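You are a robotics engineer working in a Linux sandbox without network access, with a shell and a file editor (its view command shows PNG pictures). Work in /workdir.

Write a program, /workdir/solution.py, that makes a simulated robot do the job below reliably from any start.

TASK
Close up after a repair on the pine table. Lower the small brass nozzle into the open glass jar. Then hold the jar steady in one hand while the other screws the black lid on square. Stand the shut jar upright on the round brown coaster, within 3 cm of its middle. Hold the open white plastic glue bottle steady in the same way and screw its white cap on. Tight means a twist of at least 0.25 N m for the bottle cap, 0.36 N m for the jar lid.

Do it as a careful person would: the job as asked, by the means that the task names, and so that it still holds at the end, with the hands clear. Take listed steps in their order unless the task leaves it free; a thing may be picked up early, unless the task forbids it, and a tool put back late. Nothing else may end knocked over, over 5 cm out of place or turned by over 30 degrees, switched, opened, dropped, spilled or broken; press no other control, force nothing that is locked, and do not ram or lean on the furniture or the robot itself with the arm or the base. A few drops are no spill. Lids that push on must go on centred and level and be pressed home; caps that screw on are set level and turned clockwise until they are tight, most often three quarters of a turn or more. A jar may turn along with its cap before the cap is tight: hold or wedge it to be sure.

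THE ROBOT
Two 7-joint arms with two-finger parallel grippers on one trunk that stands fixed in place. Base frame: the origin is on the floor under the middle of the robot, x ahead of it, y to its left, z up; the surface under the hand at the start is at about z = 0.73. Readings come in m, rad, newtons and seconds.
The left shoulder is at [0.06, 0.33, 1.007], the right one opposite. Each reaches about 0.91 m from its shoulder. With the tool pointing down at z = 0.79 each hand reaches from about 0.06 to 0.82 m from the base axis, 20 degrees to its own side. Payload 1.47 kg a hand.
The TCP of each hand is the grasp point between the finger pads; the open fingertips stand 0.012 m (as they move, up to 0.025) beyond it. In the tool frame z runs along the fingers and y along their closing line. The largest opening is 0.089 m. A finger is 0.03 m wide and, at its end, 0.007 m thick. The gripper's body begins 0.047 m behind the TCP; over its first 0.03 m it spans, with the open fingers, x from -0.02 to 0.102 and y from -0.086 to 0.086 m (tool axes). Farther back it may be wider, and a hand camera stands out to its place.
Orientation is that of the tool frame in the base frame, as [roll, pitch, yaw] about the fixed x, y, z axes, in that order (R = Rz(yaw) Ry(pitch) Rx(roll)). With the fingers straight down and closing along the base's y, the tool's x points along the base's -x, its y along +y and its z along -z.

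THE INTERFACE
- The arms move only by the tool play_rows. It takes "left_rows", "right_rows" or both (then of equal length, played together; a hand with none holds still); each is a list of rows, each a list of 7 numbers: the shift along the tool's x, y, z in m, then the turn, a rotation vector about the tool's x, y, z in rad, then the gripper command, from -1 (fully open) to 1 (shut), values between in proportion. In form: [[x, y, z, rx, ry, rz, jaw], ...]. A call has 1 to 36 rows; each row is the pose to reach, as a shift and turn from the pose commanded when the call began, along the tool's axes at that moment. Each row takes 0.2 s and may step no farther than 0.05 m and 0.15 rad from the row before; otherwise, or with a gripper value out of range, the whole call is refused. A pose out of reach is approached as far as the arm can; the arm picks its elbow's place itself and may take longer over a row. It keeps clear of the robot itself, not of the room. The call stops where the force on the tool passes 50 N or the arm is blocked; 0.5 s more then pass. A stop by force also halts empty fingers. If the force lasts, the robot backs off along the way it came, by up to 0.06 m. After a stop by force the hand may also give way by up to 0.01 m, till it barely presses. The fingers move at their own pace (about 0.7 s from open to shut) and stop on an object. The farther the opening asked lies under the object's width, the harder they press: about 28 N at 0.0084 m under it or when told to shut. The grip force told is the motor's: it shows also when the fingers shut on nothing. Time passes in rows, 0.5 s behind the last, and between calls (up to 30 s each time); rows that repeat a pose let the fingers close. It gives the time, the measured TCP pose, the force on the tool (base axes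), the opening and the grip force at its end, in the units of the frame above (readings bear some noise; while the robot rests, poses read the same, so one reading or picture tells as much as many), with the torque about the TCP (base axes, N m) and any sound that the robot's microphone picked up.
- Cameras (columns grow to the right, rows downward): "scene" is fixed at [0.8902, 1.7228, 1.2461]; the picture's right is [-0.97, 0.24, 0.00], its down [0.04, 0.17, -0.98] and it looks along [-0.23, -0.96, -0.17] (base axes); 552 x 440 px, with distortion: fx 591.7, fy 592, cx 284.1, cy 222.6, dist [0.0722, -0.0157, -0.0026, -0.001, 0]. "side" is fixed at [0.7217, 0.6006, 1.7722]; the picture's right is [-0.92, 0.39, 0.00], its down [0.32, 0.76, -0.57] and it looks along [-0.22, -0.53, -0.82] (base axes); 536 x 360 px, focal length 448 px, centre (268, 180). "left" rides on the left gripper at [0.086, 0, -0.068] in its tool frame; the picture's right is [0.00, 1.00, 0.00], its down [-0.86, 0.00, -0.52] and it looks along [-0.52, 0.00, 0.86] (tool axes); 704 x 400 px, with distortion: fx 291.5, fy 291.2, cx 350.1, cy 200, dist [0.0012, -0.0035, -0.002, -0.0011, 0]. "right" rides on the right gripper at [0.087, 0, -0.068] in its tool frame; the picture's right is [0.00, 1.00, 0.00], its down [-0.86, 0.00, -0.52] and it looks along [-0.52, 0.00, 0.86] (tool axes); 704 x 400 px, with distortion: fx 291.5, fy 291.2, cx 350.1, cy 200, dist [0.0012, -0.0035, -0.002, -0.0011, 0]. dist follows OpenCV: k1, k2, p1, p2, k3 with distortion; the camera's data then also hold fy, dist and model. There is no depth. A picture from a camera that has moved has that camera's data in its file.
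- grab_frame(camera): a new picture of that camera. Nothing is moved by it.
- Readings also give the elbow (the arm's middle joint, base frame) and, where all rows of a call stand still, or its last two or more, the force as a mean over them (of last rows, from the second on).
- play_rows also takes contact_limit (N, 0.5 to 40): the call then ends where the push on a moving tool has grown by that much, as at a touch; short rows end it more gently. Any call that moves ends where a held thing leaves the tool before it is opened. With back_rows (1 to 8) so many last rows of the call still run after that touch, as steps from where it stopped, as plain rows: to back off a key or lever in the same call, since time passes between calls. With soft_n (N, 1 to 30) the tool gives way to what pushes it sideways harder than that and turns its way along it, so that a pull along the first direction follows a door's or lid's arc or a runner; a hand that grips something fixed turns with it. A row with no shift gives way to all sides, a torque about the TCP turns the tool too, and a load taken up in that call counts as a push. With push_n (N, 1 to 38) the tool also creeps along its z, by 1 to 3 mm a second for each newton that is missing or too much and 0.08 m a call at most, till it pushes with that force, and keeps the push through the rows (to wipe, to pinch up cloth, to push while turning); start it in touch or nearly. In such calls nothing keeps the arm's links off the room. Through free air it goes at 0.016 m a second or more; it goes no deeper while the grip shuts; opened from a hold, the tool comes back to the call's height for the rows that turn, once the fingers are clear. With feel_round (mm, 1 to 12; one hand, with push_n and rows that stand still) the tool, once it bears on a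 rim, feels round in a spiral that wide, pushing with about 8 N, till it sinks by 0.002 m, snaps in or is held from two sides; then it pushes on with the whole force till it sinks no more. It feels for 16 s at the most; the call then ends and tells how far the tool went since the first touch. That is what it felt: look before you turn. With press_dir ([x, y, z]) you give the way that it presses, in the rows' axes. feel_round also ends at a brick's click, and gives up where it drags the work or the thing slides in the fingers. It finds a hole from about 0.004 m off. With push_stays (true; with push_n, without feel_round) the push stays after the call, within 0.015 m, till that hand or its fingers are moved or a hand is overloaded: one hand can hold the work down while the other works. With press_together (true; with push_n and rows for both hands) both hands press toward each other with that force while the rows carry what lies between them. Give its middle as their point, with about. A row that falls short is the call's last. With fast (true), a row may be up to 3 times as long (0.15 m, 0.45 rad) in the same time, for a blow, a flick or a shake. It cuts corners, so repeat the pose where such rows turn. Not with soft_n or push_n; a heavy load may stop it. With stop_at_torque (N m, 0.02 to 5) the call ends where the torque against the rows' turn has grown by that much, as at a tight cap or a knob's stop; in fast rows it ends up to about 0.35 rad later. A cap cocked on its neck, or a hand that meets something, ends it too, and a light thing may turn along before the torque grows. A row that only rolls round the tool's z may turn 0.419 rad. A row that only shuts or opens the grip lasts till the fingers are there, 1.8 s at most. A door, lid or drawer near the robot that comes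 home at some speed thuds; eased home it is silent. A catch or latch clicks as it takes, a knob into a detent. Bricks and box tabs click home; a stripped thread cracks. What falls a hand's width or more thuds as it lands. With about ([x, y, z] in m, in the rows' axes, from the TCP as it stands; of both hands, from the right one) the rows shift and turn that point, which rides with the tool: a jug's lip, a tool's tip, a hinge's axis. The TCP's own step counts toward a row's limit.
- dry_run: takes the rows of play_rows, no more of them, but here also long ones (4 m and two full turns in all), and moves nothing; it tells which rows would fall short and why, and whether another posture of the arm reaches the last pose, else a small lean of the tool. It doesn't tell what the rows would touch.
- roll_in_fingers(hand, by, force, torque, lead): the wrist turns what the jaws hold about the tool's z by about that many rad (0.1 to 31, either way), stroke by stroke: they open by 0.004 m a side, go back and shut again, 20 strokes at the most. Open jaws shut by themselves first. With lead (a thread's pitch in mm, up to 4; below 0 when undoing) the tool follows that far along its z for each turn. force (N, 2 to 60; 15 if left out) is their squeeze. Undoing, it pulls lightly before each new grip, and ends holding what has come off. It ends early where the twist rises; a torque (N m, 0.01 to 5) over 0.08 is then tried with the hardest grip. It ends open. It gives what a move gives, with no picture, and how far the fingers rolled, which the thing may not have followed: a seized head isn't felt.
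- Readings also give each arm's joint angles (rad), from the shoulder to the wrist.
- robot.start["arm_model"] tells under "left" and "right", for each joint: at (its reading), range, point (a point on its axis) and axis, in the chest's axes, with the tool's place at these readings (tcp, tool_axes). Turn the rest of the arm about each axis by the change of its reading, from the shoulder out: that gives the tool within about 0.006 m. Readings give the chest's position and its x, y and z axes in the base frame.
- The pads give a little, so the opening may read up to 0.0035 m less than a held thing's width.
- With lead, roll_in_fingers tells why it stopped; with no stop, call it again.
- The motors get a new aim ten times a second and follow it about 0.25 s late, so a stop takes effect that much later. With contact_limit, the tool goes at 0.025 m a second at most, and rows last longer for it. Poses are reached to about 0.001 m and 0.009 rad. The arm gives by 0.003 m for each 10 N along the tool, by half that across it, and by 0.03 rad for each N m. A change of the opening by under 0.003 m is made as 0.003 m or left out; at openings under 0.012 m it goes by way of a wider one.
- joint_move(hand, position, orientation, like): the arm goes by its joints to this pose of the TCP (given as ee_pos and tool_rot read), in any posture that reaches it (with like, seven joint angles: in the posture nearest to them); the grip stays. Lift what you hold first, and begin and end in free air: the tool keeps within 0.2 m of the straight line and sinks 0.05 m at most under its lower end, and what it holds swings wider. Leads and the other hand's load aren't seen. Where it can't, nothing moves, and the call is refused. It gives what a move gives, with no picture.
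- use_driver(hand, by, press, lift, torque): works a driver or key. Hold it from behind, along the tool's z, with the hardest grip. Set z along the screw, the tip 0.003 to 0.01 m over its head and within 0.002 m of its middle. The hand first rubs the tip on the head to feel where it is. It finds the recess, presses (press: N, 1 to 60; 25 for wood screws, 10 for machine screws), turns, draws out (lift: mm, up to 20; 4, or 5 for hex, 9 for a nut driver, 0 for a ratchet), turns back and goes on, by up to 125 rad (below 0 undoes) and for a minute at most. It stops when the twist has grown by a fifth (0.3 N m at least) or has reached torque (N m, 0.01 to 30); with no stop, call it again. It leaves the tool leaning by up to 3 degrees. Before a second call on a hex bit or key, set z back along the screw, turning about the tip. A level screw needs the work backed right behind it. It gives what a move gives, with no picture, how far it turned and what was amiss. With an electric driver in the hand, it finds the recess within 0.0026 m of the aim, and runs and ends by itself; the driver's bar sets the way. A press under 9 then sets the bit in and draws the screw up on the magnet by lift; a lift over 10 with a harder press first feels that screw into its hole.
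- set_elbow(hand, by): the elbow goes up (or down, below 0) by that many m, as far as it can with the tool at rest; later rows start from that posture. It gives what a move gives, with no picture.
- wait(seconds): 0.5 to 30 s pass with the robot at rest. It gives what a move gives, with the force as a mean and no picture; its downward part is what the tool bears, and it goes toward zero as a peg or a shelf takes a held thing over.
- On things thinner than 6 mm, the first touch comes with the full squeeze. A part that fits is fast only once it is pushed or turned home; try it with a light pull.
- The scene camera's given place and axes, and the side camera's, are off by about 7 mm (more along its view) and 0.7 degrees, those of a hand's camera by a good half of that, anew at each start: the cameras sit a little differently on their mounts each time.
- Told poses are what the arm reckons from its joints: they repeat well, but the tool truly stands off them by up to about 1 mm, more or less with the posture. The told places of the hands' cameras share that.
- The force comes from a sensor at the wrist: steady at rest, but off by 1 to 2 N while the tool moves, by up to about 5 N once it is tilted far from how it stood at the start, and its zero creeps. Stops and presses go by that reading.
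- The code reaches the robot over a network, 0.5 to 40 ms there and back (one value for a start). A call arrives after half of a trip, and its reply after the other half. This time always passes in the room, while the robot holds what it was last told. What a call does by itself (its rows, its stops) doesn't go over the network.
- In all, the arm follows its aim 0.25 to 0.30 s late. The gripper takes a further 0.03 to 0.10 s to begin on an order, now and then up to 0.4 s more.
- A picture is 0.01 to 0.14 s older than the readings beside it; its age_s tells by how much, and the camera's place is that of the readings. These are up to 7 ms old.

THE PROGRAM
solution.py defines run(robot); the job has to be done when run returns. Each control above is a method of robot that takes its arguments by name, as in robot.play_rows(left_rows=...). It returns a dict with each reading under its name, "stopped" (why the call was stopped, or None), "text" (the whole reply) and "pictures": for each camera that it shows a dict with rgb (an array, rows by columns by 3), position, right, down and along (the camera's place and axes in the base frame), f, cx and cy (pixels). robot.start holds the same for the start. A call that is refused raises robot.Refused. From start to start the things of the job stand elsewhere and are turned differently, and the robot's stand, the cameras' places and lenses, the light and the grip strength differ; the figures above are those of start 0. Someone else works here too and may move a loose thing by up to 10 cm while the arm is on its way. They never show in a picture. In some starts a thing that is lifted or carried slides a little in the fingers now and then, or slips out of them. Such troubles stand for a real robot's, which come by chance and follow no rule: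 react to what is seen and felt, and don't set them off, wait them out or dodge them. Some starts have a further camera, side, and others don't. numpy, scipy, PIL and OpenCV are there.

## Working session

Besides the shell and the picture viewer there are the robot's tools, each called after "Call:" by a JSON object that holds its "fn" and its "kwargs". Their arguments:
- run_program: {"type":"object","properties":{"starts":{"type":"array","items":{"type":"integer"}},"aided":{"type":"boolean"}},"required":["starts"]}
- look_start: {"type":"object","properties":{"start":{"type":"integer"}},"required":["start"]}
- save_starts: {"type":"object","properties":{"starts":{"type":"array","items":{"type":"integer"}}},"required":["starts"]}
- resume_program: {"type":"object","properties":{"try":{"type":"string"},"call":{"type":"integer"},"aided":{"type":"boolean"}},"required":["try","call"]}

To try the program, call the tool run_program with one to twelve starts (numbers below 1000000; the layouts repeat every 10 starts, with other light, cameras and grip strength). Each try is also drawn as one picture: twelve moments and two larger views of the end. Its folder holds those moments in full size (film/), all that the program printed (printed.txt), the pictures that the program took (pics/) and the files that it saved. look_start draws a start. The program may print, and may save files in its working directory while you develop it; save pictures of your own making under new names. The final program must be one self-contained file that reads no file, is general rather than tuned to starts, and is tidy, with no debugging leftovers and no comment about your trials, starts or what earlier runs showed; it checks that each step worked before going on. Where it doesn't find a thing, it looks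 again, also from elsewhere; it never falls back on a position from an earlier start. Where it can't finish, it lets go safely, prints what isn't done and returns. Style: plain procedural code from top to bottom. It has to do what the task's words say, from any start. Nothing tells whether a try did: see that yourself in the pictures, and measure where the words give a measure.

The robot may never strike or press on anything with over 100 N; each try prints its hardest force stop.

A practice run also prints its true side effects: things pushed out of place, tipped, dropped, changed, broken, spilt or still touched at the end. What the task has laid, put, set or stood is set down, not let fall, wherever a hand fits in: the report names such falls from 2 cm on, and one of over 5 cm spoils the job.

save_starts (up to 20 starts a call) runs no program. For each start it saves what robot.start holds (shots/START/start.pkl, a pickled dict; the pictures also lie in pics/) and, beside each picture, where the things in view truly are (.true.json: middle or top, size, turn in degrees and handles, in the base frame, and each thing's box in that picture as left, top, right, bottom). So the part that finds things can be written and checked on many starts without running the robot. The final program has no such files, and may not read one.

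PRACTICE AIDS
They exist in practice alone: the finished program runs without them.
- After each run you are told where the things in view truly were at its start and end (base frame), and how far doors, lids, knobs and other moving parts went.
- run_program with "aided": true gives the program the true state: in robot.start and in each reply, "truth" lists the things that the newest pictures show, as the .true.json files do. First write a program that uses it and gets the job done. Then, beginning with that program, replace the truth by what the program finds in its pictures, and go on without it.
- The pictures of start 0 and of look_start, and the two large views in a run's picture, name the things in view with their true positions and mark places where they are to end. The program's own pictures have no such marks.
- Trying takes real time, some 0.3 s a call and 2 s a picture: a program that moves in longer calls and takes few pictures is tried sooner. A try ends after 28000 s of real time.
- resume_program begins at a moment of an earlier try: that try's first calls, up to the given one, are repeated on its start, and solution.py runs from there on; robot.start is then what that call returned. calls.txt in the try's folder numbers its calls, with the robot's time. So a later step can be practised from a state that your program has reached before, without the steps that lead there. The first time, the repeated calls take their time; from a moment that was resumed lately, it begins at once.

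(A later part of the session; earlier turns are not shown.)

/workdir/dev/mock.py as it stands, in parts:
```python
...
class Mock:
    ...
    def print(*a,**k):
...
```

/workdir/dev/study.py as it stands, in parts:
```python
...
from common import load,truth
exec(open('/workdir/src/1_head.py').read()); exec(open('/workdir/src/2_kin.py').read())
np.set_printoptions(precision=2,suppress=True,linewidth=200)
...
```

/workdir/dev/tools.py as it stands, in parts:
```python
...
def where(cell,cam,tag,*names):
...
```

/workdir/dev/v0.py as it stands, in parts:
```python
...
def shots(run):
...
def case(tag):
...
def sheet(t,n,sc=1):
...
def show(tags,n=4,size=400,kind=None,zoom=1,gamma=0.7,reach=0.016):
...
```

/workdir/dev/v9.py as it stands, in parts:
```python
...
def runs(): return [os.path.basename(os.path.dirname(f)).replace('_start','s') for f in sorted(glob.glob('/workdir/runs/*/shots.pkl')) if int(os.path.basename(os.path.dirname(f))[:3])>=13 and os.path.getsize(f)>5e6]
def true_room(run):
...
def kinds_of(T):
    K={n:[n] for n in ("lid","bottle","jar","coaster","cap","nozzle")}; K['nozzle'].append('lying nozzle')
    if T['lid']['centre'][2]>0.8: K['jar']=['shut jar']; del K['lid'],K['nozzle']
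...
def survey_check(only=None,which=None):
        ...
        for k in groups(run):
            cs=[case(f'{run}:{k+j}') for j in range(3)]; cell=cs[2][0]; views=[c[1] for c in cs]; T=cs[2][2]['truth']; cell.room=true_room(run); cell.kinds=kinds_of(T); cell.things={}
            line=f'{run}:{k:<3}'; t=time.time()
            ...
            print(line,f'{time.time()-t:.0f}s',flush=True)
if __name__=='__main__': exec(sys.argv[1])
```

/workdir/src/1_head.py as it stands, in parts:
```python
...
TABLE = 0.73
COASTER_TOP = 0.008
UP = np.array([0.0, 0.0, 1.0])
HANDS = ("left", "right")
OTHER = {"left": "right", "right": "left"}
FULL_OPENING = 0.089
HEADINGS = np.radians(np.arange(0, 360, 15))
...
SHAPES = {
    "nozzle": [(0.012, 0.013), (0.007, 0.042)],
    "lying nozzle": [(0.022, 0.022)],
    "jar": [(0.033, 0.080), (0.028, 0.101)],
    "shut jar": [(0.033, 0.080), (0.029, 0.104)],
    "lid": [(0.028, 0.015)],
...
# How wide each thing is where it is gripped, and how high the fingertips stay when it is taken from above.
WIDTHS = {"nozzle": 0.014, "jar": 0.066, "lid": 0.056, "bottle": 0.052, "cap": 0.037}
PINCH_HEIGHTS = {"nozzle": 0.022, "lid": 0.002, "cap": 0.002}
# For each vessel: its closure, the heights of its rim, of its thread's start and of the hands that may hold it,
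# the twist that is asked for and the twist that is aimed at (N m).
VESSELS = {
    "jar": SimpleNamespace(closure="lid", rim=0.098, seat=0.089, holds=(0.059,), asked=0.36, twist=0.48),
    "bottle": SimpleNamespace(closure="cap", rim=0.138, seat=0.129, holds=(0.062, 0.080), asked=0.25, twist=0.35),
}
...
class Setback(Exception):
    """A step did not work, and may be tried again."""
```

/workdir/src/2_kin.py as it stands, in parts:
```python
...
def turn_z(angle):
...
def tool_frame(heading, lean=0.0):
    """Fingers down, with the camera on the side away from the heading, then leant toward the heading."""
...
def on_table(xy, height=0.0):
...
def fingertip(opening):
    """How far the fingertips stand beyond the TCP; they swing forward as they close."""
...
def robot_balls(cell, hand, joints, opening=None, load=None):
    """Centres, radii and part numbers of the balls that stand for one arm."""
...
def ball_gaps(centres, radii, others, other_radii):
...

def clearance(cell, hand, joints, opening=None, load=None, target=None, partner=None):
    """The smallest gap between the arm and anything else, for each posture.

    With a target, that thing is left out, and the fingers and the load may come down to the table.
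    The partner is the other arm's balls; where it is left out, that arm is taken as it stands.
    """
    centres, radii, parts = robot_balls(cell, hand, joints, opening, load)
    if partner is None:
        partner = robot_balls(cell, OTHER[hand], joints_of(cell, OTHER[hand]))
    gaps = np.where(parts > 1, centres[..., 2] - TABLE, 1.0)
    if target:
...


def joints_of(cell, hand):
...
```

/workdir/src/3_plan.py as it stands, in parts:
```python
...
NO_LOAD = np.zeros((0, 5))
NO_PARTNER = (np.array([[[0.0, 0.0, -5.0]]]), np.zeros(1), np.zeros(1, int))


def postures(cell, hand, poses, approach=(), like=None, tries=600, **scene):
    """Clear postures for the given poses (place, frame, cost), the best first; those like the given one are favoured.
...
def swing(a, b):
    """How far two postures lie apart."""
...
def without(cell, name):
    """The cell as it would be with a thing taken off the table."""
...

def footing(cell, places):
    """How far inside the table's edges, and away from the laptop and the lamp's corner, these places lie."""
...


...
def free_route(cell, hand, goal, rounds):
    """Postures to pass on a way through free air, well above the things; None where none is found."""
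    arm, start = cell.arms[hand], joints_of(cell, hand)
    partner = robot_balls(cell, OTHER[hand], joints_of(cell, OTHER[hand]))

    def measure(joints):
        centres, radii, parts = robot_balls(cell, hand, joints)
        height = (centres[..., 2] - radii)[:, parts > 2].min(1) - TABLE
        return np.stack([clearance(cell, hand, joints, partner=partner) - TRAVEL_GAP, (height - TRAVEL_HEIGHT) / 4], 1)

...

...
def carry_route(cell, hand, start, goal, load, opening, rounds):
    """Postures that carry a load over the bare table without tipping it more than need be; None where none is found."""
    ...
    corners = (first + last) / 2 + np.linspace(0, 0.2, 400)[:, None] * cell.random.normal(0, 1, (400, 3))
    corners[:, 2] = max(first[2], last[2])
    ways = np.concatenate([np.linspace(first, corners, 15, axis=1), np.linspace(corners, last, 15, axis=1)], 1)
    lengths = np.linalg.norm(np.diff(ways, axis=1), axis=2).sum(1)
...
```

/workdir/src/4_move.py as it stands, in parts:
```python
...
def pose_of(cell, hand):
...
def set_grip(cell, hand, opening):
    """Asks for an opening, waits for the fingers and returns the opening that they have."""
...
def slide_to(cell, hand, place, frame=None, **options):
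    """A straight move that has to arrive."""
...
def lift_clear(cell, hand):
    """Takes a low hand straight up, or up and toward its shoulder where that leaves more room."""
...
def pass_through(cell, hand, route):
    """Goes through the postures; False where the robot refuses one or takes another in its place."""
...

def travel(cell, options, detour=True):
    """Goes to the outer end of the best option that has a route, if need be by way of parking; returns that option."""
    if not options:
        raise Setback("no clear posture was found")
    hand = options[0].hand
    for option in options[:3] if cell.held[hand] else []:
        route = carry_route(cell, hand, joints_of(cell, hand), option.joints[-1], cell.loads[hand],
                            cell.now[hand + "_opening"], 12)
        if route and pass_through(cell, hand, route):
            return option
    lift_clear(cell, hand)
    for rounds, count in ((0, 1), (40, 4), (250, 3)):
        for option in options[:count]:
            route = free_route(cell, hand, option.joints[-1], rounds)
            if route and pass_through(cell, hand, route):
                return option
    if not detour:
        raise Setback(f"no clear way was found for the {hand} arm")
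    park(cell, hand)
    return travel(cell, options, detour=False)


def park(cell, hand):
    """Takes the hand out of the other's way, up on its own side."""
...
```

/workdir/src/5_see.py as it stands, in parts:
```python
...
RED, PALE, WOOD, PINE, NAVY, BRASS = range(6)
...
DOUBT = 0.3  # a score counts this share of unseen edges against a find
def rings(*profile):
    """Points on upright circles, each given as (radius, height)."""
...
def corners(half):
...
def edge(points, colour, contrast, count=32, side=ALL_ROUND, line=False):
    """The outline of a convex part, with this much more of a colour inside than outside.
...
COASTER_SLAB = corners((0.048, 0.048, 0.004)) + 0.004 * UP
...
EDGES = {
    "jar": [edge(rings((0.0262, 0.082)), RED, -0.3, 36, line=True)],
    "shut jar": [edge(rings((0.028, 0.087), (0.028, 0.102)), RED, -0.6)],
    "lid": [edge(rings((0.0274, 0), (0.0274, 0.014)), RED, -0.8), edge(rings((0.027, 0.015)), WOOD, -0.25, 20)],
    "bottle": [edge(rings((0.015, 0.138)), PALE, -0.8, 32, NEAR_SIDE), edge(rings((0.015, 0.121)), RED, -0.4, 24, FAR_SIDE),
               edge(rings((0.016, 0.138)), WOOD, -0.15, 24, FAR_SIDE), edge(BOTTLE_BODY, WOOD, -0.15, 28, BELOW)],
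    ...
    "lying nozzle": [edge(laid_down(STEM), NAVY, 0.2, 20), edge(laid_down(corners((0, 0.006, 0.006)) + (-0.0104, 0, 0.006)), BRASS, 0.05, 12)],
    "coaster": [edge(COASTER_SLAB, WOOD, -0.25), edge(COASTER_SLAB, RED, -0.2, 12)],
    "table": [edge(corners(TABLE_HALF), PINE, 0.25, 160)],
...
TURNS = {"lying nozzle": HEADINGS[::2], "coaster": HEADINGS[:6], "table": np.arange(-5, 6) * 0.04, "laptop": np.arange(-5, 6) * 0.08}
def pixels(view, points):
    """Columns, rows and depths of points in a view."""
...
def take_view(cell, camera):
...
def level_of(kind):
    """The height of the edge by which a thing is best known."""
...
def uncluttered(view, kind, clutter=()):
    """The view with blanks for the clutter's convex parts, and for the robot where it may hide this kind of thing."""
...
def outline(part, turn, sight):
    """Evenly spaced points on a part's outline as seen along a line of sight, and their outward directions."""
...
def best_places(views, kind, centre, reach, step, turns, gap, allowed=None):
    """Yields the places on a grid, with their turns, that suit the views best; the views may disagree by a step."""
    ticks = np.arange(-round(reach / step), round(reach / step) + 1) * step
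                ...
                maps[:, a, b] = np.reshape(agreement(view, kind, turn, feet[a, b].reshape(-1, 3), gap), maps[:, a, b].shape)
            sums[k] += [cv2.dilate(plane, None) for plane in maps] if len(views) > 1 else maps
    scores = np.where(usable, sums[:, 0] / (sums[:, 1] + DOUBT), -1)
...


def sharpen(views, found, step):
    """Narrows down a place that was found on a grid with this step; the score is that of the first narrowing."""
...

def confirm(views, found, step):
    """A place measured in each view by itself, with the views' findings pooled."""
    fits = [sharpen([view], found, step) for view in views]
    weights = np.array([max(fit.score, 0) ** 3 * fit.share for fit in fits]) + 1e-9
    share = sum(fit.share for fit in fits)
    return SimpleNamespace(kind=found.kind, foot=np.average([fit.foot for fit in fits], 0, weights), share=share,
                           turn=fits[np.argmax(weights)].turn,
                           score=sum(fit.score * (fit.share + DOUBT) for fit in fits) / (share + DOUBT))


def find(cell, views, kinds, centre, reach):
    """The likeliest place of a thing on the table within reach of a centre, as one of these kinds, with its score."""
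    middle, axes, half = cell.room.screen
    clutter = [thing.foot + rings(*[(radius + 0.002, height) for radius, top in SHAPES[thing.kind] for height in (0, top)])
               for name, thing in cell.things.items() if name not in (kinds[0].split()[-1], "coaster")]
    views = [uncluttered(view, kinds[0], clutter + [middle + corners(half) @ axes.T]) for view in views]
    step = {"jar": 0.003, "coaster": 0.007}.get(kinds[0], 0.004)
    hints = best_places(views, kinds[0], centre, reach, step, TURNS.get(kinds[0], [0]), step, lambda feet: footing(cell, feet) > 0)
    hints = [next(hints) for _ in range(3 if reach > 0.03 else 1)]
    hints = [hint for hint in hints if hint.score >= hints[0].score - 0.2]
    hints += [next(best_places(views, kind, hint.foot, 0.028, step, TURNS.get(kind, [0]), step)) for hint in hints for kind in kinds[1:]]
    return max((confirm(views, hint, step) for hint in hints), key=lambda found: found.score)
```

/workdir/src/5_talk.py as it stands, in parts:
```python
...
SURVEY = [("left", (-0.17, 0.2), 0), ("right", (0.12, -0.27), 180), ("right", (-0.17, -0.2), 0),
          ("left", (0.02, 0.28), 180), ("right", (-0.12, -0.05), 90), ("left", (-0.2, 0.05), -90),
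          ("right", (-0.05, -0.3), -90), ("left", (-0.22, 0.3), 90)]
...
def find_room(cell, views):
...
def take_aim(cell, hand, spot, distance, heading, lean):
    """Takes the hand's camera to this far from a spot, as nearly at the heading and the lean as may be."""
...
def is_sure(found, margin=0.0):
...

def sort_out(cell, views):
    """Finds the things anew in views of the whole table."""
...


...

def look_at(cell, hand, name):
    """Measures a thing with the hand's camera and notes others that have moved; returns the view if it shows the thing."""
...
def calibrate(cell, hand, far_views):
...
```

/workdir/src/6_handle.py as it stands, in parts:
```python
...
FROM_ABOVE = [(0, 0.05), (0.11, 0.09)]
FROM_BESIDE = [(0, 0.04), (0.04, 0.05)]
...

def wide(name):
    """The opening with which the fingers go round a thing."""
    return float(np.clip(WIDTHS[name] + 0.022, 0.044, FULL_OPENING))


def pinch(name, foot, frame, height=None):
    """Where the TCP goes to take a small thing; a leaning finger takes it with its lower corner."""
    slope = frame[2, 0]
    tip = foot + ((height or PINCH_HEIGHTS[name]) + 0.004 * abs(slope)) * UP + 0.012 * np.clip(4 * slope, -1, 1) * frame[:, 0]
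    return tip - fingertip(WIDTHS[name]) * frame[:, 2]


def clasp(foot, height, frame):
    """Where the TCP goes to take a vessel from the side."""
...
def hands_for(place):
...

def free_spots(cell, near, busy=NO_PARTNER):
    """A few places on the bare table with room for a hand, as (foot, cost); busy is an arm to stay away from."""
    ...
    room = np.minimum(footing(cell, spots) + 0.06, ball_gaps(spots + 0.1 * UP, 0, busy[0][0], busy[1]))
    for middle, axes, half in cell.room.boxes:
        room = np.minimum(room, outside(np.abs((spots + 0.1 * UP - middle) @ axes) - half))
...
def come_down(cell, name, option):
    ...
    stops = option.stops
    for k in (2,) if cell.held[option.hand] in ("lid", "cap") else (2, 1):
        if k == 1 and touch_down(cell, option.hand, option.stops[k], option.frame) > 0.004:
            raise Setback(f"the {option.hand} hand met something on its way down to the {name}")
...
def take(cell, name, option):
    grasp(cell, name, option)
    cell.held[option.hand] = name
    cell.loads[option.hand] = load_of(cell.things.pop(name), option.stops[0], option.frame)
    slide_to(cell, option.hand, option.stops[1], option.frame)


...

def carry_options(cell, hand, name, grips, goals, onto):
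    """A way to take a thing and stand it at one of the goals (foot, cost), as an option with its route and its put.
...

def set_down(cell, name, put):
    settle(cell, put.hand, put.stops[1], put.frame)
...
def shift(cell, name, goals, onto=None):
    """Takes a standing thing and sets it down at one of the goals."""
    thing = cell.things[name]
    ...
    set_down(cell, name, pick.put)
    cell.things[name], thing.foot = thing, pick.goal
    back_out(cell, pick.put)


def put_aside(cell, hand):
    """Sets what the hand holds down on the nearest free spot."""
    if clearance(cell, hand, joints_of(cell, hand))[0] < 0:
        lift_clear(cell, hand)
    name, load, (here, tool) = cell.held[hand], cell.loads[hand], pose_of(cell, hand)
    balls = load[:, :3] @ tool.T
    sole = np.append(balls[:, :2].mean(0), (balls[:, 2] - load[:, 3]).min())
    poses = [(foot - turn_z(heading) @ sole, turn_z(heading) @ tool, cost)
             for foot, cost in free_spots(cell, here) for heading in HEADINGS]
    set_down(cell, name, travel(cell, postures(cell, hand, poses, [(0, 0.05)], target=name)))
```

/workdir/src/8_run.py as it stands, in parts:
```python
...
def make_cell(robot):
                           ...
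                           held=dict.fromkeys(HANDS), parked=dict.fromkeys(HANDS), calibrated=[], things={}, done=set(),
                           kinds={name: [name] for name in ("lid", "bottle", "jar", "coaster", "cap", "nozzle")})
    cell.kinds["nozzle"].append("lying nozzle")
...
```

```bash
cd /workdir && python - <<'EOF'
s=open('src/5_see.py').read()
old=s[s.index("def confirm(views"):]
new='''def confirm(views, found, step):
    """A place measured in each view by itself, with the views' findings pooled."""
    fits = [next(best_places([view], found.kind, found.foot, 0.014, step, [found.turn], step)) for view in views]
    fits = [sharpen([view], fit, step) for view, fit in zip(views, fits)]
    weights = np.array([max(fit.score, 0) ** 3 * fit.share for fit in fits]) + 1e-9
    share = sum(fit.share for fit in fits)
    return SimpleNamespace(kind=found.kind, foot=np.average([fit.foot for fit in fits], 0, weights), share=share,
                           turn=fits[np.argmax(weights)].turn,
                           score=sum(fit.score * (fit.share + DOUBT) for fit in fits) / (share + DOUBT))


def clutter_for(cell, kind):
    """Convex parts of the scene whose edges would mislead the search for a kind of thing."""
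    middle, axes, half = cell.room.screen
    parts = [middle + corners(half) @ axes.T]
    for name, thing in cell.things.items():
        if name == "coaster" and "jar" not in kind and kind != name:
            parts.append(thing.foot + COASTER_SLAB @ turn_z(thing.turn).T * (0.7, 0.7, 1))
        elif name not in (kind.split()[-1], "coaster"):
            parts.append(thing.foot + rings(*[(radius + 0.002, height) for radius, top in SHAPES[thing.kind] for height in (0, top)]))
    if level_of(kind) < 0.02:
        middle, axes, half = cell.room.table
        ring = np.array([(1, 1, 0), (1, -1, 0), (-1, -1, 0), (-1, 1, 0), (1, 1, 0)])
        parts += [middle + np.concatenate([np.linspace(a, b, 30) * (half + out) for out in (-0.003, 0.05)]) @ axes.T
                  for a, b in zip(ring, ring[1:])]
    return parts


def find(cell, views, kinds, centre, reach):
    """The likeliest place of a thing on the table within reach of a centre, as one of these kinds, with its score."""
    views = [uncluttered(view, kinds[0], clutter_for(cell, kinds[0])) for view in views]
    step, inset = {"jar": (0.003, 0), "coaster": (0.007, 0.025)}.get(kinds[0], (0.004, 0))
    hints = best_places(views, kinds[0], centre, reach, step, TURNS.get(kinds[0], [0]), step,
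                        lambda feet: footing(cell, feet) > inset)
    hints = [next(hints) for _ in range(3 if reach > 0.03 else 1)]
    hints = [hint for hint in hints if hint.score >= hints[0].score - 0.2]
    hints += [next(best_places(views, kind, hint.foot, 0.028, step, TURNS.get(kind, [0]), step)) for hint in hints for kind in kinds[1:]]
    return max((confirm(views, hint, step) for hint in hints), key=lambda found: found.score)
'''
s=s.replace(old,new)
s=s.replace("the views may disagree by a step.","the views may disagree a little.")
s=s.replace("[cv2.dilate(plane, None) for plane in maps] if len(views) > 1 else maps","[cv2.dilate(plane, None, iterations=2) for plane in maps] if len(views) > 1 else maps")
s=s.replace("edge(COASTER_SLAB, WOOD, -0.25)","edge(COASTER_SLAB, PINE, -0.15)")
open('src/5_see.py','w').write(s)
EOF
cd dev; python v9.py "survey_check()"
```

```text
013s3:0   | lid 0.81/1.3 e4 (false 0.34) | bottle 0.74/1.1 e4 (false 0.38) | jar 0.80/2.0 e3 (false 0.20) | coaster 0.75/1.4 e3 (false 0.38) | cap 0.75/1.5 e7 (false 0.57!) | nozzle 0.70/2.0 e2 (false 0.17) 8s
013s3:13  | lid 0.80/1.4 e3 (false 0.35) | bottle 0.75/1.1 e3 (false 0.37) | jar 0.77/2.0 e1 (false 0.26) | coaster 0.78/1.3 e2 (false 0.39) | cap 0.73/1.5 e5 (false 0.56!) | lying nozzle 0.30/1.0 e201 UNSURE (false 0.30) 13s
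013s3:21  | bottle 0.75/1.2 e3 (false 0.42) | shut jar 0.86/2.0 e2 (false 0.35) | coaster 0.78/1.4 e2 (false 0.41) | cap 0.67/0.7 e4 (false 0.60!) 5s
013s3:26  | bottle 0.73/1.0 e3 (false 0.35) | shut jar 0.76/1.0 e2 (false 0.33) | coaster 0.80/1.3 e1 (false 0.38) | cap 0.67/0.7 e4 (false 0.60!) 4s
013s3:34  | shut bottle 0.74/1.2 e1 (false 0.51!) | shut jar 0.77/1.1 e2 (false 0.35) | coaster 0.74/1.0 e1 (false 0.42) 4s
014s4:0   | lid 0.85/2.0 e3 (false 0.33) | bottle 0.77/1.3 e2 (false 0.42) | jar 0.88/2.7 e4 (false 0.28) | coaster 0.72/1.0 e4 (false 0.49) | cap 0.80/2.0 e3 (false 0.50!) | nozzle 0.70/2.0 e4 (false 0.16) 8s
014s4:11  | lid 0.85/2.0 e0 (false 0.33) | bottle 0.75/1.5 e1 (false 0.42) | jar 0.80/1.7 e1 (false 0.40) | coaster 0.74/1.0 e1 (false 0.50) | cap 0.79/2.0 e1 (false 0.50) | lying nozzle 0.71/1.3 e1 (false 0.28) 8s
014s4:18  | lid 0.85/2.0 e1 (false 0.33) | bottle 0.70/1.2 e2 (false 0.42) | jar 0.86/2.4 e1 (false 0.26) | coaster 0.74/1.0 e1 (false 0.48) | cap 0.81/2.0 e1 (false 0.50!) | lying nozzle 0.28/0.3 e632 UNSURE (false 0.28) 8s
014s4:26  | bottle 0.70/1.2 e2 (false 0.55!) | shut jar 0.88/2.2 e2 (false 0.38) | coaster 0.74/1.0 e1 (false 0.49) | cap 0.80/1.9 e1 (false 0.48) 6s
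014s5:0   | lid 0.85/2.0 e9 (false 0.36) | bottle 0.79/1.4 e7 (false 0.35) | jar 0.84/2.0 e4 (false 0.46) | coaster 0.83/1.7 e11 (false 0.29) | cap 0.70/1.0 e6 (false 0.68!) | nozzle 0.72/2.1 e3 (false 0.22) 9s
014s5:16  | lid 0.84/1.8 e2 (false 0.37) | bottle 0.78/1.4 e2 (false 0.33) | jar 0.82/2.0 e0 (false 0.29) | coaster 0.79/1.3 e3 (false 0.30) | cap 0.72/1.0 e2 (false 0.67!) | lying nozzle 0.17/0.6 e424 UNSURE (false 0.17) 10s
014s5:24  | bottle 0.78/1.3 e2 (false 0.44) | shut jar 0.86/2.0 e1 (false 0.43) | coaster 0.79/1.3 e3 (false 0.33) | cap 0.72/1.0 e1 (false 0.66!) 5s
014s5:29  | bottle 0.77/1.3 e3 (false 0.51!) | shut jar 0.73/1.0 e2 (false 0.43) | coaster 0.77/1.2 e3 (false 0.33) | cap 0.71/1.0 e2 (false 0.65!) 6s
014s5:36  | bottle 0.74/1.0 e0 (false 0.49) | shut jar 0.73/1.0 e2 (false 0.42) | coaster 0.73/0.9 e4 (false 0.35) | cap 0.62/1.0 e671 (false 0.62!) 6s
014s7:0   | lid 0.85/2.0 e2 (false 0.46) | bottle 0.78/1.2 e7 (false 0.37) | jar 0.82/1.5 e1 (false 0.28) | coaster 0.68/0.7 e4 (false 0.34) | cap 0.76/1.0 e7 (false 0.50) | nozzle 0.63/2.0 e2 (false 0.21) 12s
014s7:17  | lid 0.86/2.0 e1 (false 0.33) | bottle 0.77/1.1 e0 (false 0.36) | jar 0.82/1.5 e1 (false 0.24) | coaster 0.70/0.8 e2 (false 0.26) | cap 0.79/1.4 e1 (false 0.52!) | lying nozzle 0.25/0.9 e637 UNSURE (false 0.25) 11s
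014s7:47  | bottle 0.76/1.1 e0 (false 0.53!) | shut jar 0.84/1.6 e2 (false 0.35) | coaster 0.69/0.7 e4 (false 0.35) | cap 0.80/1.3 e2 (false 0.51!) 6s
014s7:56  | bottle 0.79/1.2 e1 (false 0.38) | shut jar 0.75/1.0 e1 (false 0.39) | coaster 0.67/0.6 e4 (false 0.33) | cap 0.76/1.0 e1 (false 0.50) 6s
014s7:64  | shut bottle 0.79/1.4 e1 (false 0.47) | shut jar 0.76/1.0 e1 (false 0.43) | coaster 0.66/0.6 e4 (false 0.29) 7s
014s9:0   | lid 0.86/2.0 e3 (false 0.34) | bottle 0.72/1.1 e2 (false 0.33) | jar 0.80/1.5 e5 (false 0.18) | coaster 0.73/0.9 e4 (false 0.26) | cap 0.77/2.0 e3 (false 0.48) | nozzle 0.62/1.0 e1 (false 0.17) 11s
014s9:13  | lid 0.86/2.0 e2 (false 0.34) | bottle 0.71/1.1 e2 (false 0.33) | jar 0.74/1.0 e1 (false 0.44) | coaster 0.73/0.9 e3 (false 0.30) | cap 0.73/2.0 e2 (false 0.52!) | lying nozzle 0.34/0.2 e672 UNSURE (false 0.34) 9s
014s9:21  | bottle 0.72/1.1 e2 (false 0.37) | shut jar 0.71/1.0 e4 (false 0.40) | coaster 0.72/0.9 e1 (false 0.26) | cap 0.76/2.0 e1 (false 0.50) 9s
014s9:26  | bottle 0.71/1.1 e2 (false 0.34) | shut jar 0.75/1.0 e2 (false 0.40) | coaster 0.69/0.7 e1 (false 0.26) | cap 0.73/2.0 e1 (false 0.45) 7s
014s9:34  | shut bottle 0.44/0.9 e5 UNSURE (false 0.42) | shut jar 0.74/1.0 e1 (false 0.40) | coaster 0.68/0.7 e3 (false 0.29) 5s
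```

```bash
cd /workdir/dev && cat > v11.py <<'EOF'
from v9 import *
import v0
def crop(v,s,f,size=260,h=.05,label=''):
    u,w,z=pixels(v,f.foot+level_of(f.kind)*UP); H=size/2; sc=H/(291/z*h)
    lens=np.array([[v.focal[0],0,v.middle[0]],[0,v.focal[1],v.middle[1]],[0,0,1]]); rgb=cv2.undistort(s['pic']['rgb'],lens,np.array(s['pic']['dist'],float))[:,:,::-1].copy()
    rgb=((rgb/255.)**.7*255).astype('u1'); m=np.isnan(v.planes[0]); rgb[m]=rgb[m]//2+(40,0,40)
    im=cv2.warpAffine(rgb,np.array([[sc,0,H-sc*u],[0,sc,H-sc*w]]),(size,size),flags=cv2.INTER_CUBIC)
    for part in EDGES[f.kind]:
        p,_=outline(part,f.turn,f.foot+part.points.mean(0)-v.place)
        for a,b,d in zip(*pixels(v,f.foot+p)): cv2.circle(im,(int(round(H+sc*(a-u))),int(round(H+sc*(b-w)))),1,(0,255,0),-1)
    cv2.putText(im,label,(4,14),0,.4,(0,255,255),1); return im
def falses(name,which,true=False):
    t=[]
    for tag in which:
        run,k=tag.split(':'); k=int(k)
        cs=[case(f'{run}:{k+j}') for j in range(3)]; cell=cs[2][0]; views=[c[1] for c in cs]; T=cs[2][2]['truth']; cell.room=true_room(run); K=kinds_of(T)
        order=list(K); cell.things={}
        for n in order[:order.index(name)]: cell.things[n]=find(cell,views,K[n],on_table(T[n]['centre']),0.02)
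        fp=v0.footing
        if not true: v0.footing=lambda c,p:np.where(np.linalg.norm(p[...,:2]-T[name]['centre'][:2],axis=-1)<(0.11 if name=='coaster' else 0.05),-1,fp(c,p))
        g=find(cell,views,K[name],cell.room.table[0],0.45); v0.footing=fp
        vs=[uncluttered(v,g.kind,clutter_for(cell,g.kind)) for v in views]; fs=[confirm([v],g,0.004) for v in vs]; j=int(np.argmax([f.score for f in fs]))
        t.append(crop(vs[j],cs[j][2],fs[j],label=f'{tag} {g.score:.2f}/{g.share:.1f} {g.foot[:2].round(2)}'))
    return t
if __name__=='__main__':
    W=['013s3:0','013s3:21','014s4:0','014s5:0','014s5:36','014s7:17','014s9:13']
    sheet(falses('cap',W)+falses('bottle',['014s4:26','014s5:29','014s7:47'])+falses('cap',W[:4],True)+falses('bottle',['014s9:34'],True),5)
EOF
python v11.py
```

```text
(no output)
```

View /workdir/dev/a.png

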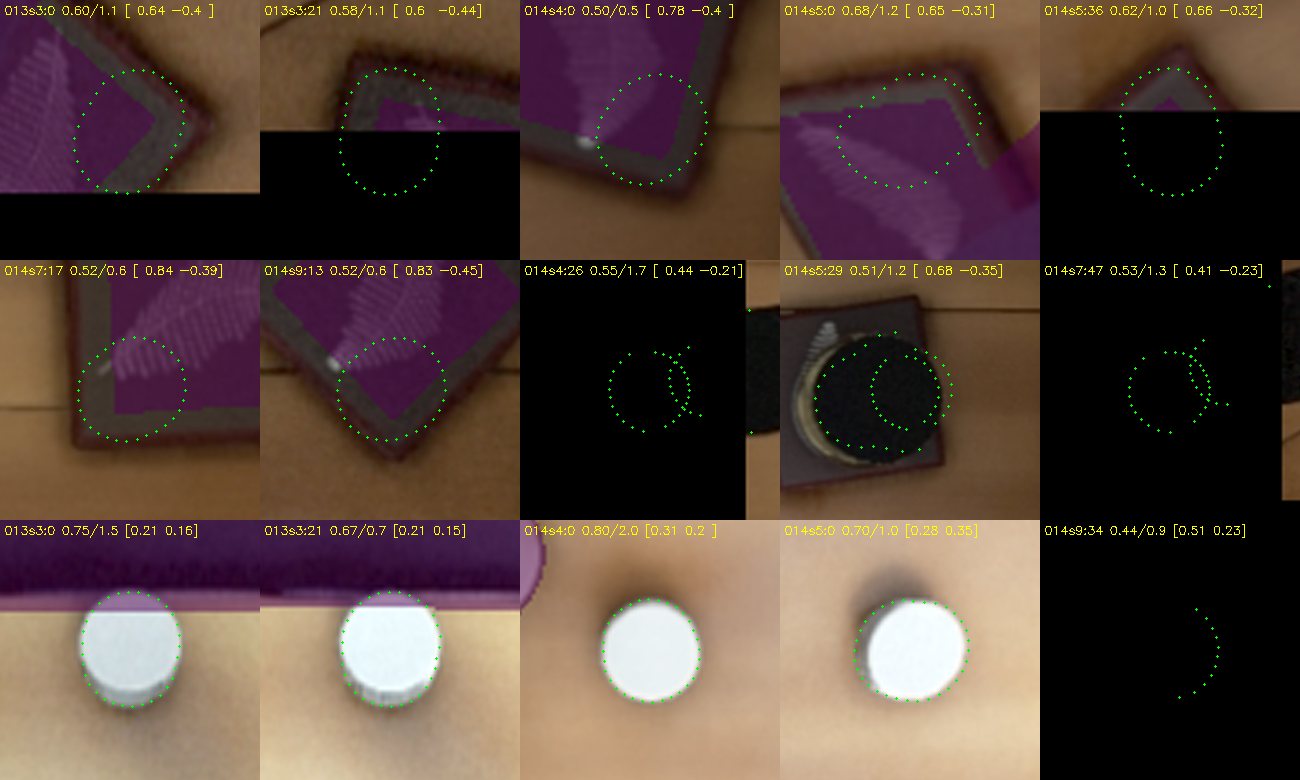

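```bash
cd /workdir && python - <<'EOF'
s=open('src/5_see.py').read()
s=s.replace('''        if name == "coaster" and "jar" not in kind and kind != name:
            parts.append(thing.foot + COASTER_SLAB @ turn_z(thing.turn).T * (0.7, 0.7, 1))''','''        if name == "coaster" and kind == "cap":
            parts.append(thing.foot + 1.15 * COASTER_SLAB @ turn_z(thing.turn).T)''')
open('src/5_see.py','w').write(s)
s=open('src/8_run.py').read()
s=s.replace('("lid", "bottle", "jar", "coaster", "cap", "nozzle")','("lid", "jar", "bottle", "coaster", "cap", "nozzle")')
open('src/8_run.py','w').write(s)
s=open('dev/v9.py').read()
s=s.replace('("lid","bottle","jar",','("lid","jar","bottle",')
open('dev/v9.py','w').write(s)
EOF
cd dev; cat > v12.py <<'EOF'
from v9 import *
def held_tags(name):
    return [f'{r}:{k}' for r in runs() for k,s in enumerate(shots(r)) if s['tag']==name and VESSELS[name].closure in s['held'].values()]
if __name__=='__main__':
    t=held_tags('jar')[:8]+held_tags('bottle')[:4]; print(t); show(t,4,400)
EOF
python v12.py
```

```text
['013s3:20', '014s4:25', '014s5:23', '014s7:46', '014s9:20', '013s3:33', '014s7:63', '014s9:33']
```

View /workdir/dev/a.png

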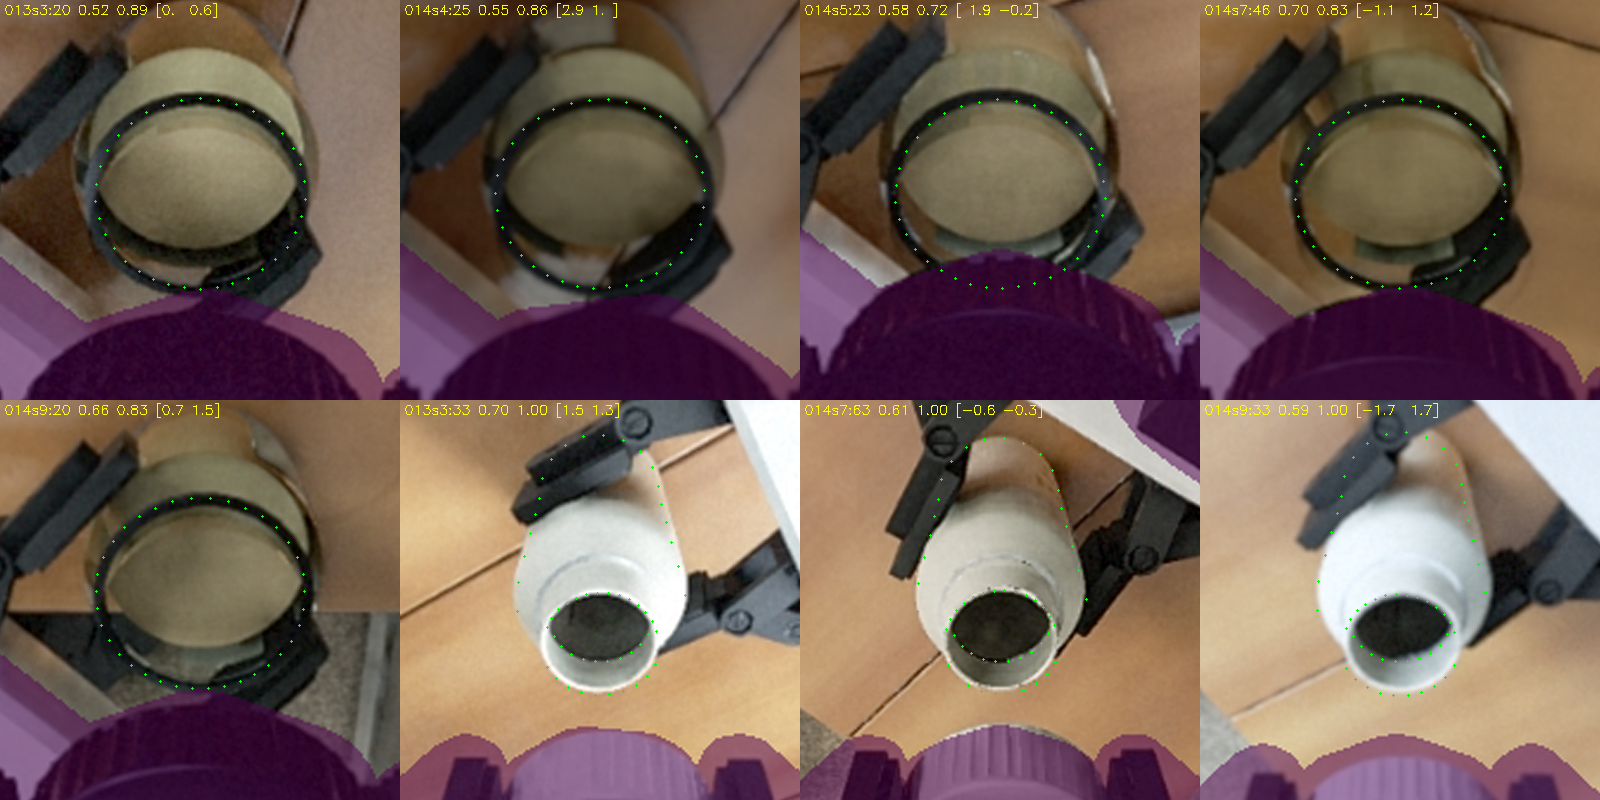

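```bash
cd /workdir && cp -r src dev/src_before_rework && python - <<'EOF'
def sub(path, pairs):
    s=open(path).read()
    for a,b in pairs:
        assert s.count(a)==1,(path,a,s.count(a))
        s=s.replace(a,b)
    open(path,'w').write(s)
def block(path,start,end,new):
    s=open(path).read(); i=s.index(start); j=s.index(end,i) if end else len(s)
    open(path,'w').write(s[:i]+new+s[j:])

sub('src/1_head.py',[('''PINCH_HEIGHTS = {"nozzle": 0.022, "lid": 0.002, "cap": 0.002}
# For each vessel: its closure, the heights of its rim, of its thread's start and of the hands that may hold it,
# the twist that is asked for and the twist that is aimed at (N m).''','''PINCH_HEIGHTS = {"nozzle": 0.022, "lying nozzle": 0.002, "lid": 0.002, "cap": 0.002}
# For each vessel: its closure, the heights of its rim, of its thread's start and of the hands that may hold it,
# and the twist at which it is tight (N m).'''),
 ('asked=0.36, twist=0.48','twist=0.36'),('asked=0.25, twist=0.35','twist=0.25'),
 ('WIDTHS = {"nozzle": 0.014, "jar"','WIDTHS = {"nozzle": 0.014, "lying nozzle": 0.022, "jar"')])

sub('src/2_kin.py',[('load=None, target=None, partner=None):','load=None, target=None):'),
 ('''    With a target, that thing is left out, and the fingers and the load may come down to the table.
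    The partner is the other arm's balls; where it is left out, that arm is taken as it stands.
''','''    With a target, that thing is left out, and the fingers and the load may come down to the table.
'''),
 ('''    if partner is None:
        partner = robot_balls(cell, OTHER[hand], joints_of(cell, OTHER[hand]))
''','''    partner = robot_balls(cell, OTHER[hand], joints_of(cell, OTHER[hand]))
''')])

sub('src/3_plan.py',[('NO_PARTNER = (np.array([[[0.0, 0.0, -5.0]]]), np.zeros(1), np.zeros(1, int))\n',''),
 ('''    partner = robot_balls(cell, OTHER[hand], joints_of(cell, OTHER[hand]))

    def measure''','''
    def measure'''),('clearance(cell, hand, joints, partner=partner)','clearance(cell, hand, joints)'),
 ('''def footing(cell''','''def as_if(cell, hand, joints, opening):
    """The cell as it would be with an arm in another posture."""
    return SimpleNamespace(**{**vars(cell), "now": {**cell.now, hand + "_joint angles": joints, hand + "_opening": opening}})


def footing(cell'''),
 ('''    corners[:, 2] = max(first[2], last[2])
''','''    height = max(first[2], last[2])
    corners[:, 2] = np.clip(corners[:, 2], height, height + 0.1 * (height > TABLE + 0.13))
''')])

block('src/4_move.py','def travel(','def park(','''def travel(cell, options, detour=True):
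    """Goes to the outer end of the best option that has a route, if need be by way of parking; returns that option."""
    if not options:
        raise Setback("no clear posture was found")
    hand = options[0].hand
    if not cell.held[hand]:
        lift_clear(cell, hand)
    for rounds, count in ((0, 1), (40, 4), (250, 3)):
        for option in options[:count]:
            if cell.held[hand]:
                route = carry_route(cell, hand, joints_of(cell, hand), option.joints[-1], cell.loads[hand],
                                    cell.now[hand + "_opening"], 12 + rounds // 8)
            else:
                route = free_route(cell, hand, option.joints[-1], rounds)
            if route and pass_through(cell, hand, route):
                return option
    if cell.held[hand] or not detour:
        raise Setback(f"no clear way was found for the {hand} arm")
    park(cell, hand)
    return travel(cell, options, detour=False)


''')

block('src/5_talk.py','def sort_out(','def look_at(','''def kinds_of(cell):
    """The things that may stand about by now, the most distinct first, each with the ways it may look."""
    kinds = {name: [name] for name in ("lid", "jar", "bottle", "coaster", "cap")}
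    if "jar" not in cell.shut:
        kinds["nozzle"] = ["nozzle", "lying nozzle"]
    for name in cell.shut:
        kinds[name] = ["shut " + name]
        del kinds[VESSELS[name].closure]
    return kinds


def sort_out(cell, views):
    """Finds the things anew in views of the whole table."""
    cell.things = {}
    for name, kinds in kinds_of(cell).items():
        found = find(cell, views, kinds, cell.room.table[0], 0.45)
        if is_sure(found):
            cell.things[name] = found
    jar, coaster = cell.things.get("jar"), cell.things.get("coaster")
    if jar and coaster and math.dist(jar.foot, coaster.foot) < 0.055:
        cell.things["jar"] = find(cell, views, [jar.kind], jar.foot + COASTER_TOP * UP, 0.016)


def survey(cell):
    """Looks over the table for all loose things, and from further places where some are missing."""
    views = []
    for hand in HANDS:
        if cell.grips[hand] < FULL_OPENING:
            set_grip(cell, hand, FULL_OPENING)
    for hand, spot, heading in SURVEY:
        middle, axes, _ = cell.room.table
        take_aim(cell, hand, middle + axes[:, :2] @ spot, 0.42, math.radians(heading), -0.54)
        views.append(take_view(cell, hand))
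        if len(views) == 3 and not cell.calibrated:
            find_room(cell, cell.first_views + views)
        if len(views) >= 3:
            sort_out(cell, views)
            if set(kinds_of(cell)) <= set(cell.things) | cell.done or not open_steps(cell):
                break
    for hand in HANDS:
        if hand not in cell.calibrated and "jar" in cell.things:
            calibrate(cell, hand, [view for view in views if view.camera == hand])


def look_into_jar(cell):
    """Whether the nozzle shows on the jar's bottom, seen down through its mouth."""
    jar = cell.things["jar"]
    hand = hands_for(jar.foot)[0]
    take_aim(cell, hand, jar.foot + VESSELS["jar"].rim * UP, 0.2, 0.0, -0.54)
    view = take_view(cell, hand)
    columns, rows, _ = pixels(view, jar.foot + rings(*[(radius, 0.02) for radius in np.linspace(0.002, 0.026, 9)]))
    navy = cv2.remap(view.planes[NAVY], np.float32([columns]), np.float32([rows]), cv2.INTER_LINEAR)
    return (navy > 0.05).sum() >= 3


''')

block('src/6_handle.py','def wide(','def clasp(','''def wide(name):
    """The opening with which the fingers go round a thing."""
    return float(np.clip(WIDTHS[name] + 0.022, 0.044, FULL_OPENING))


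def pinch(kind, foot, frame):
    """Where the TCP goes to take a small thing; a leaning finger takes it with its lower corner."""
    slope = frame[2, 0]
    tip = foot + (PINCH_HEIGHTS[kind] + 0.004 * abs(slope)) * UP + 0.012 * np.clip(4 * slope, -1, 1) * frame[:, 0]
    return tip - fingertip(WIDTHS[kind]) * frame[:, 2]


''')
block('src/6_handle.py','def free_spots(','    for middle, axes, half in cell.room.boxes','''def free_spots(cell, near):
    """A few places on the bare table with room for a hand, as (foot, cost)."""
    x, y = np.meshgrid(np.arange(0.28, 0.62, 0.02), np.arange(-0.44, 0.45, 0.02))
    spots = np.stack([x.ravel(), y.ravel(), np.full(x.size, TABLE)], 1)
    room = footing(cell, spots) + 0.06
    for hand in HANDS:
        if not cell.held[hand]:
            (centres,), radii, _ = robot_balls(cell, hand, joints_of(cell, hand))
            room = np.minimum(room, ball_gaps(spots + 0.1 * UP, 0, centres, radii))
''')
sub('src/6_handle.py',[('''    for k in (2,) if cell.held[option.hand] in ("lid", "cap") else (2, 1):
''','''    hidden = cell.held[option.hand] in ("lid", "cap") or (cell.held[option.hand] and option.frame[2, 2] > -0.9)
    for k in (2,) if hidden else (2, 1):
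'''),
('''    cell.held[option.hand] = name
    cell.loads[option.hand] = load_of(cell.things.pop(name), option.stops[0], option.frame)
    slide_to(cell, option.hand, option.stops[1], option.frame)
''','''    pick_up(cell, name, cell.things.pop(name), option)


def pick_up(cell, name, thing, option):
    cell.held[option.hand], cell.levels[option.hand] = name, option.frame
    cell.loads[option.hand] = load_of(thing, option.stops[0], option.frame)
    slide_to(cell, option.hand, option.stops[1], option.frame)
''')])
block('src/6_handle.py','def carry_options(','def set_down(','''def best_pair(cell, name, picks, puts, stop):
    """As a list, the best pick with a way to one of the puts, from and to this stop of their approaches."""
    pairs = [(pick.cost + put.cost + 2 * swing(pick.joints[stop], put.joints[stop]), pick, put) for pick in picks for put in puts]
    tried = []
    for cost, pick, put in sorted(pairs, key=lambda pair: pair[0])[:200]:
        ends = np.array([pick.joints[stop], put.joints[stop]])
        if len(tried) < 10 and all(swing(ends, other).max() > 0.4 for other in tried):
            tried.append(ends)
            load = load_of(cell.things[name], pick.stops[0], pick.frame)
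            pick.route = carry_route(without(cell, name), pick.hand, *ends, load, WIDTHS[name], 10)
            if pick.route:
                pick.put, pick.cost = put, cost
                return [pick]
    return []


def grip_sets(name, thing):
    """Sets of grips (place, frame, cost) that differ only by a turn about the upright, the squarest first."""
    for lean in np.radians((-85, -65, -45) if name in VESSELS else (0, -20, 20, -35, 35, -50)):
        frames = [tool_frame(heading + thing.turn, lean) for heading in HEADINGS]
        if name in VESSELS:
            yield [(clasp(thing.foot, VESSELS[name].holds[0], frame), frame, 0) for frame in frames]
        elif thing.kind == "lying nozzle":
            base = thing.foot - turn_z(thing.turn) @ (0.014, 0, 0)
            yield from ([(pinch(thing.kind, base, frame), frame, 0)] for frame in frames[::12])
        else:
            yield [(pinch(name, thing.foot, frame), frame, 0) for frame in frames]


def shifting_options(cell, name, goals, onto=None):
    """A way to take a thing and to set it down at one of the goals (foot, cost)."""
    thing, approach = cell.things[name], FROM_BESIDE if name in VESSELS else FROM_ABOVE
    for hand in hands_for(goals[0][0] if onto else thing.foot):
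        park(cell, OTHER[hand])
        for grips in grip_sets(name, thing):
            picks = postures(cell, hand, grips, approach, tries=50 * len(grips) + 100, opening=wide(name), target=name)
            place, frame, _ = grips[0]
            poses = [(foot + turn_z(heading) @ (place - thing.foot), turn_z(heading) @ frame, cost)
                     for foot, cost in goals for heading in HEADINGS]
            puts = picks and postures(without(cell, name), hand, poses, [approach[0], (0, 0.07)], picks[0].joints[0], 2000,
                                      opening=WIDTHS[thing.kind.replace("shut ", "")] + 0.012,
                                      load=load_of(thing, place, frame), target=onto or name)
            options = best_pair(cell, name, picks, puts, 1)
            if options:
                return options
    return []


''')
sub('src/6_handle.py',[('''    cell.things[name], thing.foot = thing, pick.goal
''','''    cell.things[name], thing.foot = thing, goals[pick.put.index // len(HEADINGS)][0]
'''),('"""Takes a standing thing and sets','"""Takes a thing and sets')])
block('src/6_handle.py','def put_aside(',None,'''def put_aside(cell, hand):
    """Sets what the hand holds down on the nearest free spot, the same way up as it was taken."""
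    if clearance(cell, hand, joints_of(cell, hand))[0] < 0:
        lift_clear(cell, hand)
    name, load, tool = cell.held[hand], cell.loads[hand], cell.levels[hand]
    balls = load[:, :3] @ tool.T
    sole = np.append(balls[:, :2].mean(0), (balls[:, 2] - load[:, 3]).min())
    poses = [(foot - turn_z(heading) @ sole, turn_z(heading) @ tool, cost)
             for foot, cost in free_spots(cell, pose_of(cell, hand)[0]) for heading in HEADINGS]
    put = travel(cell, postures(cell, hand, poses, [(0, 0.05)], target=name))
    set_down(cell, name, put)
    back_out(cell, put)


def make_room(cell, name):
    """Frees a thing that no hand can take: moves a vessel that stands close by, or else the thing itself."""
    foot = cell.things[name].foot
    close = [key for key in VESSELS if key in cell.things and 0 < math.dist(cell.things[key].foot, foot) < 0.11]
    for key in [name] + close:
        goals = free_spots(without(cell, key), on_table((0.42, 0.0)))
        if key in close or shifting_options(cell, key, goals):
            return shift(cell, key, goals)
    raise Setback(f"no way was found to take the {name}")
''')
EOF
```

```text
(no output)
```

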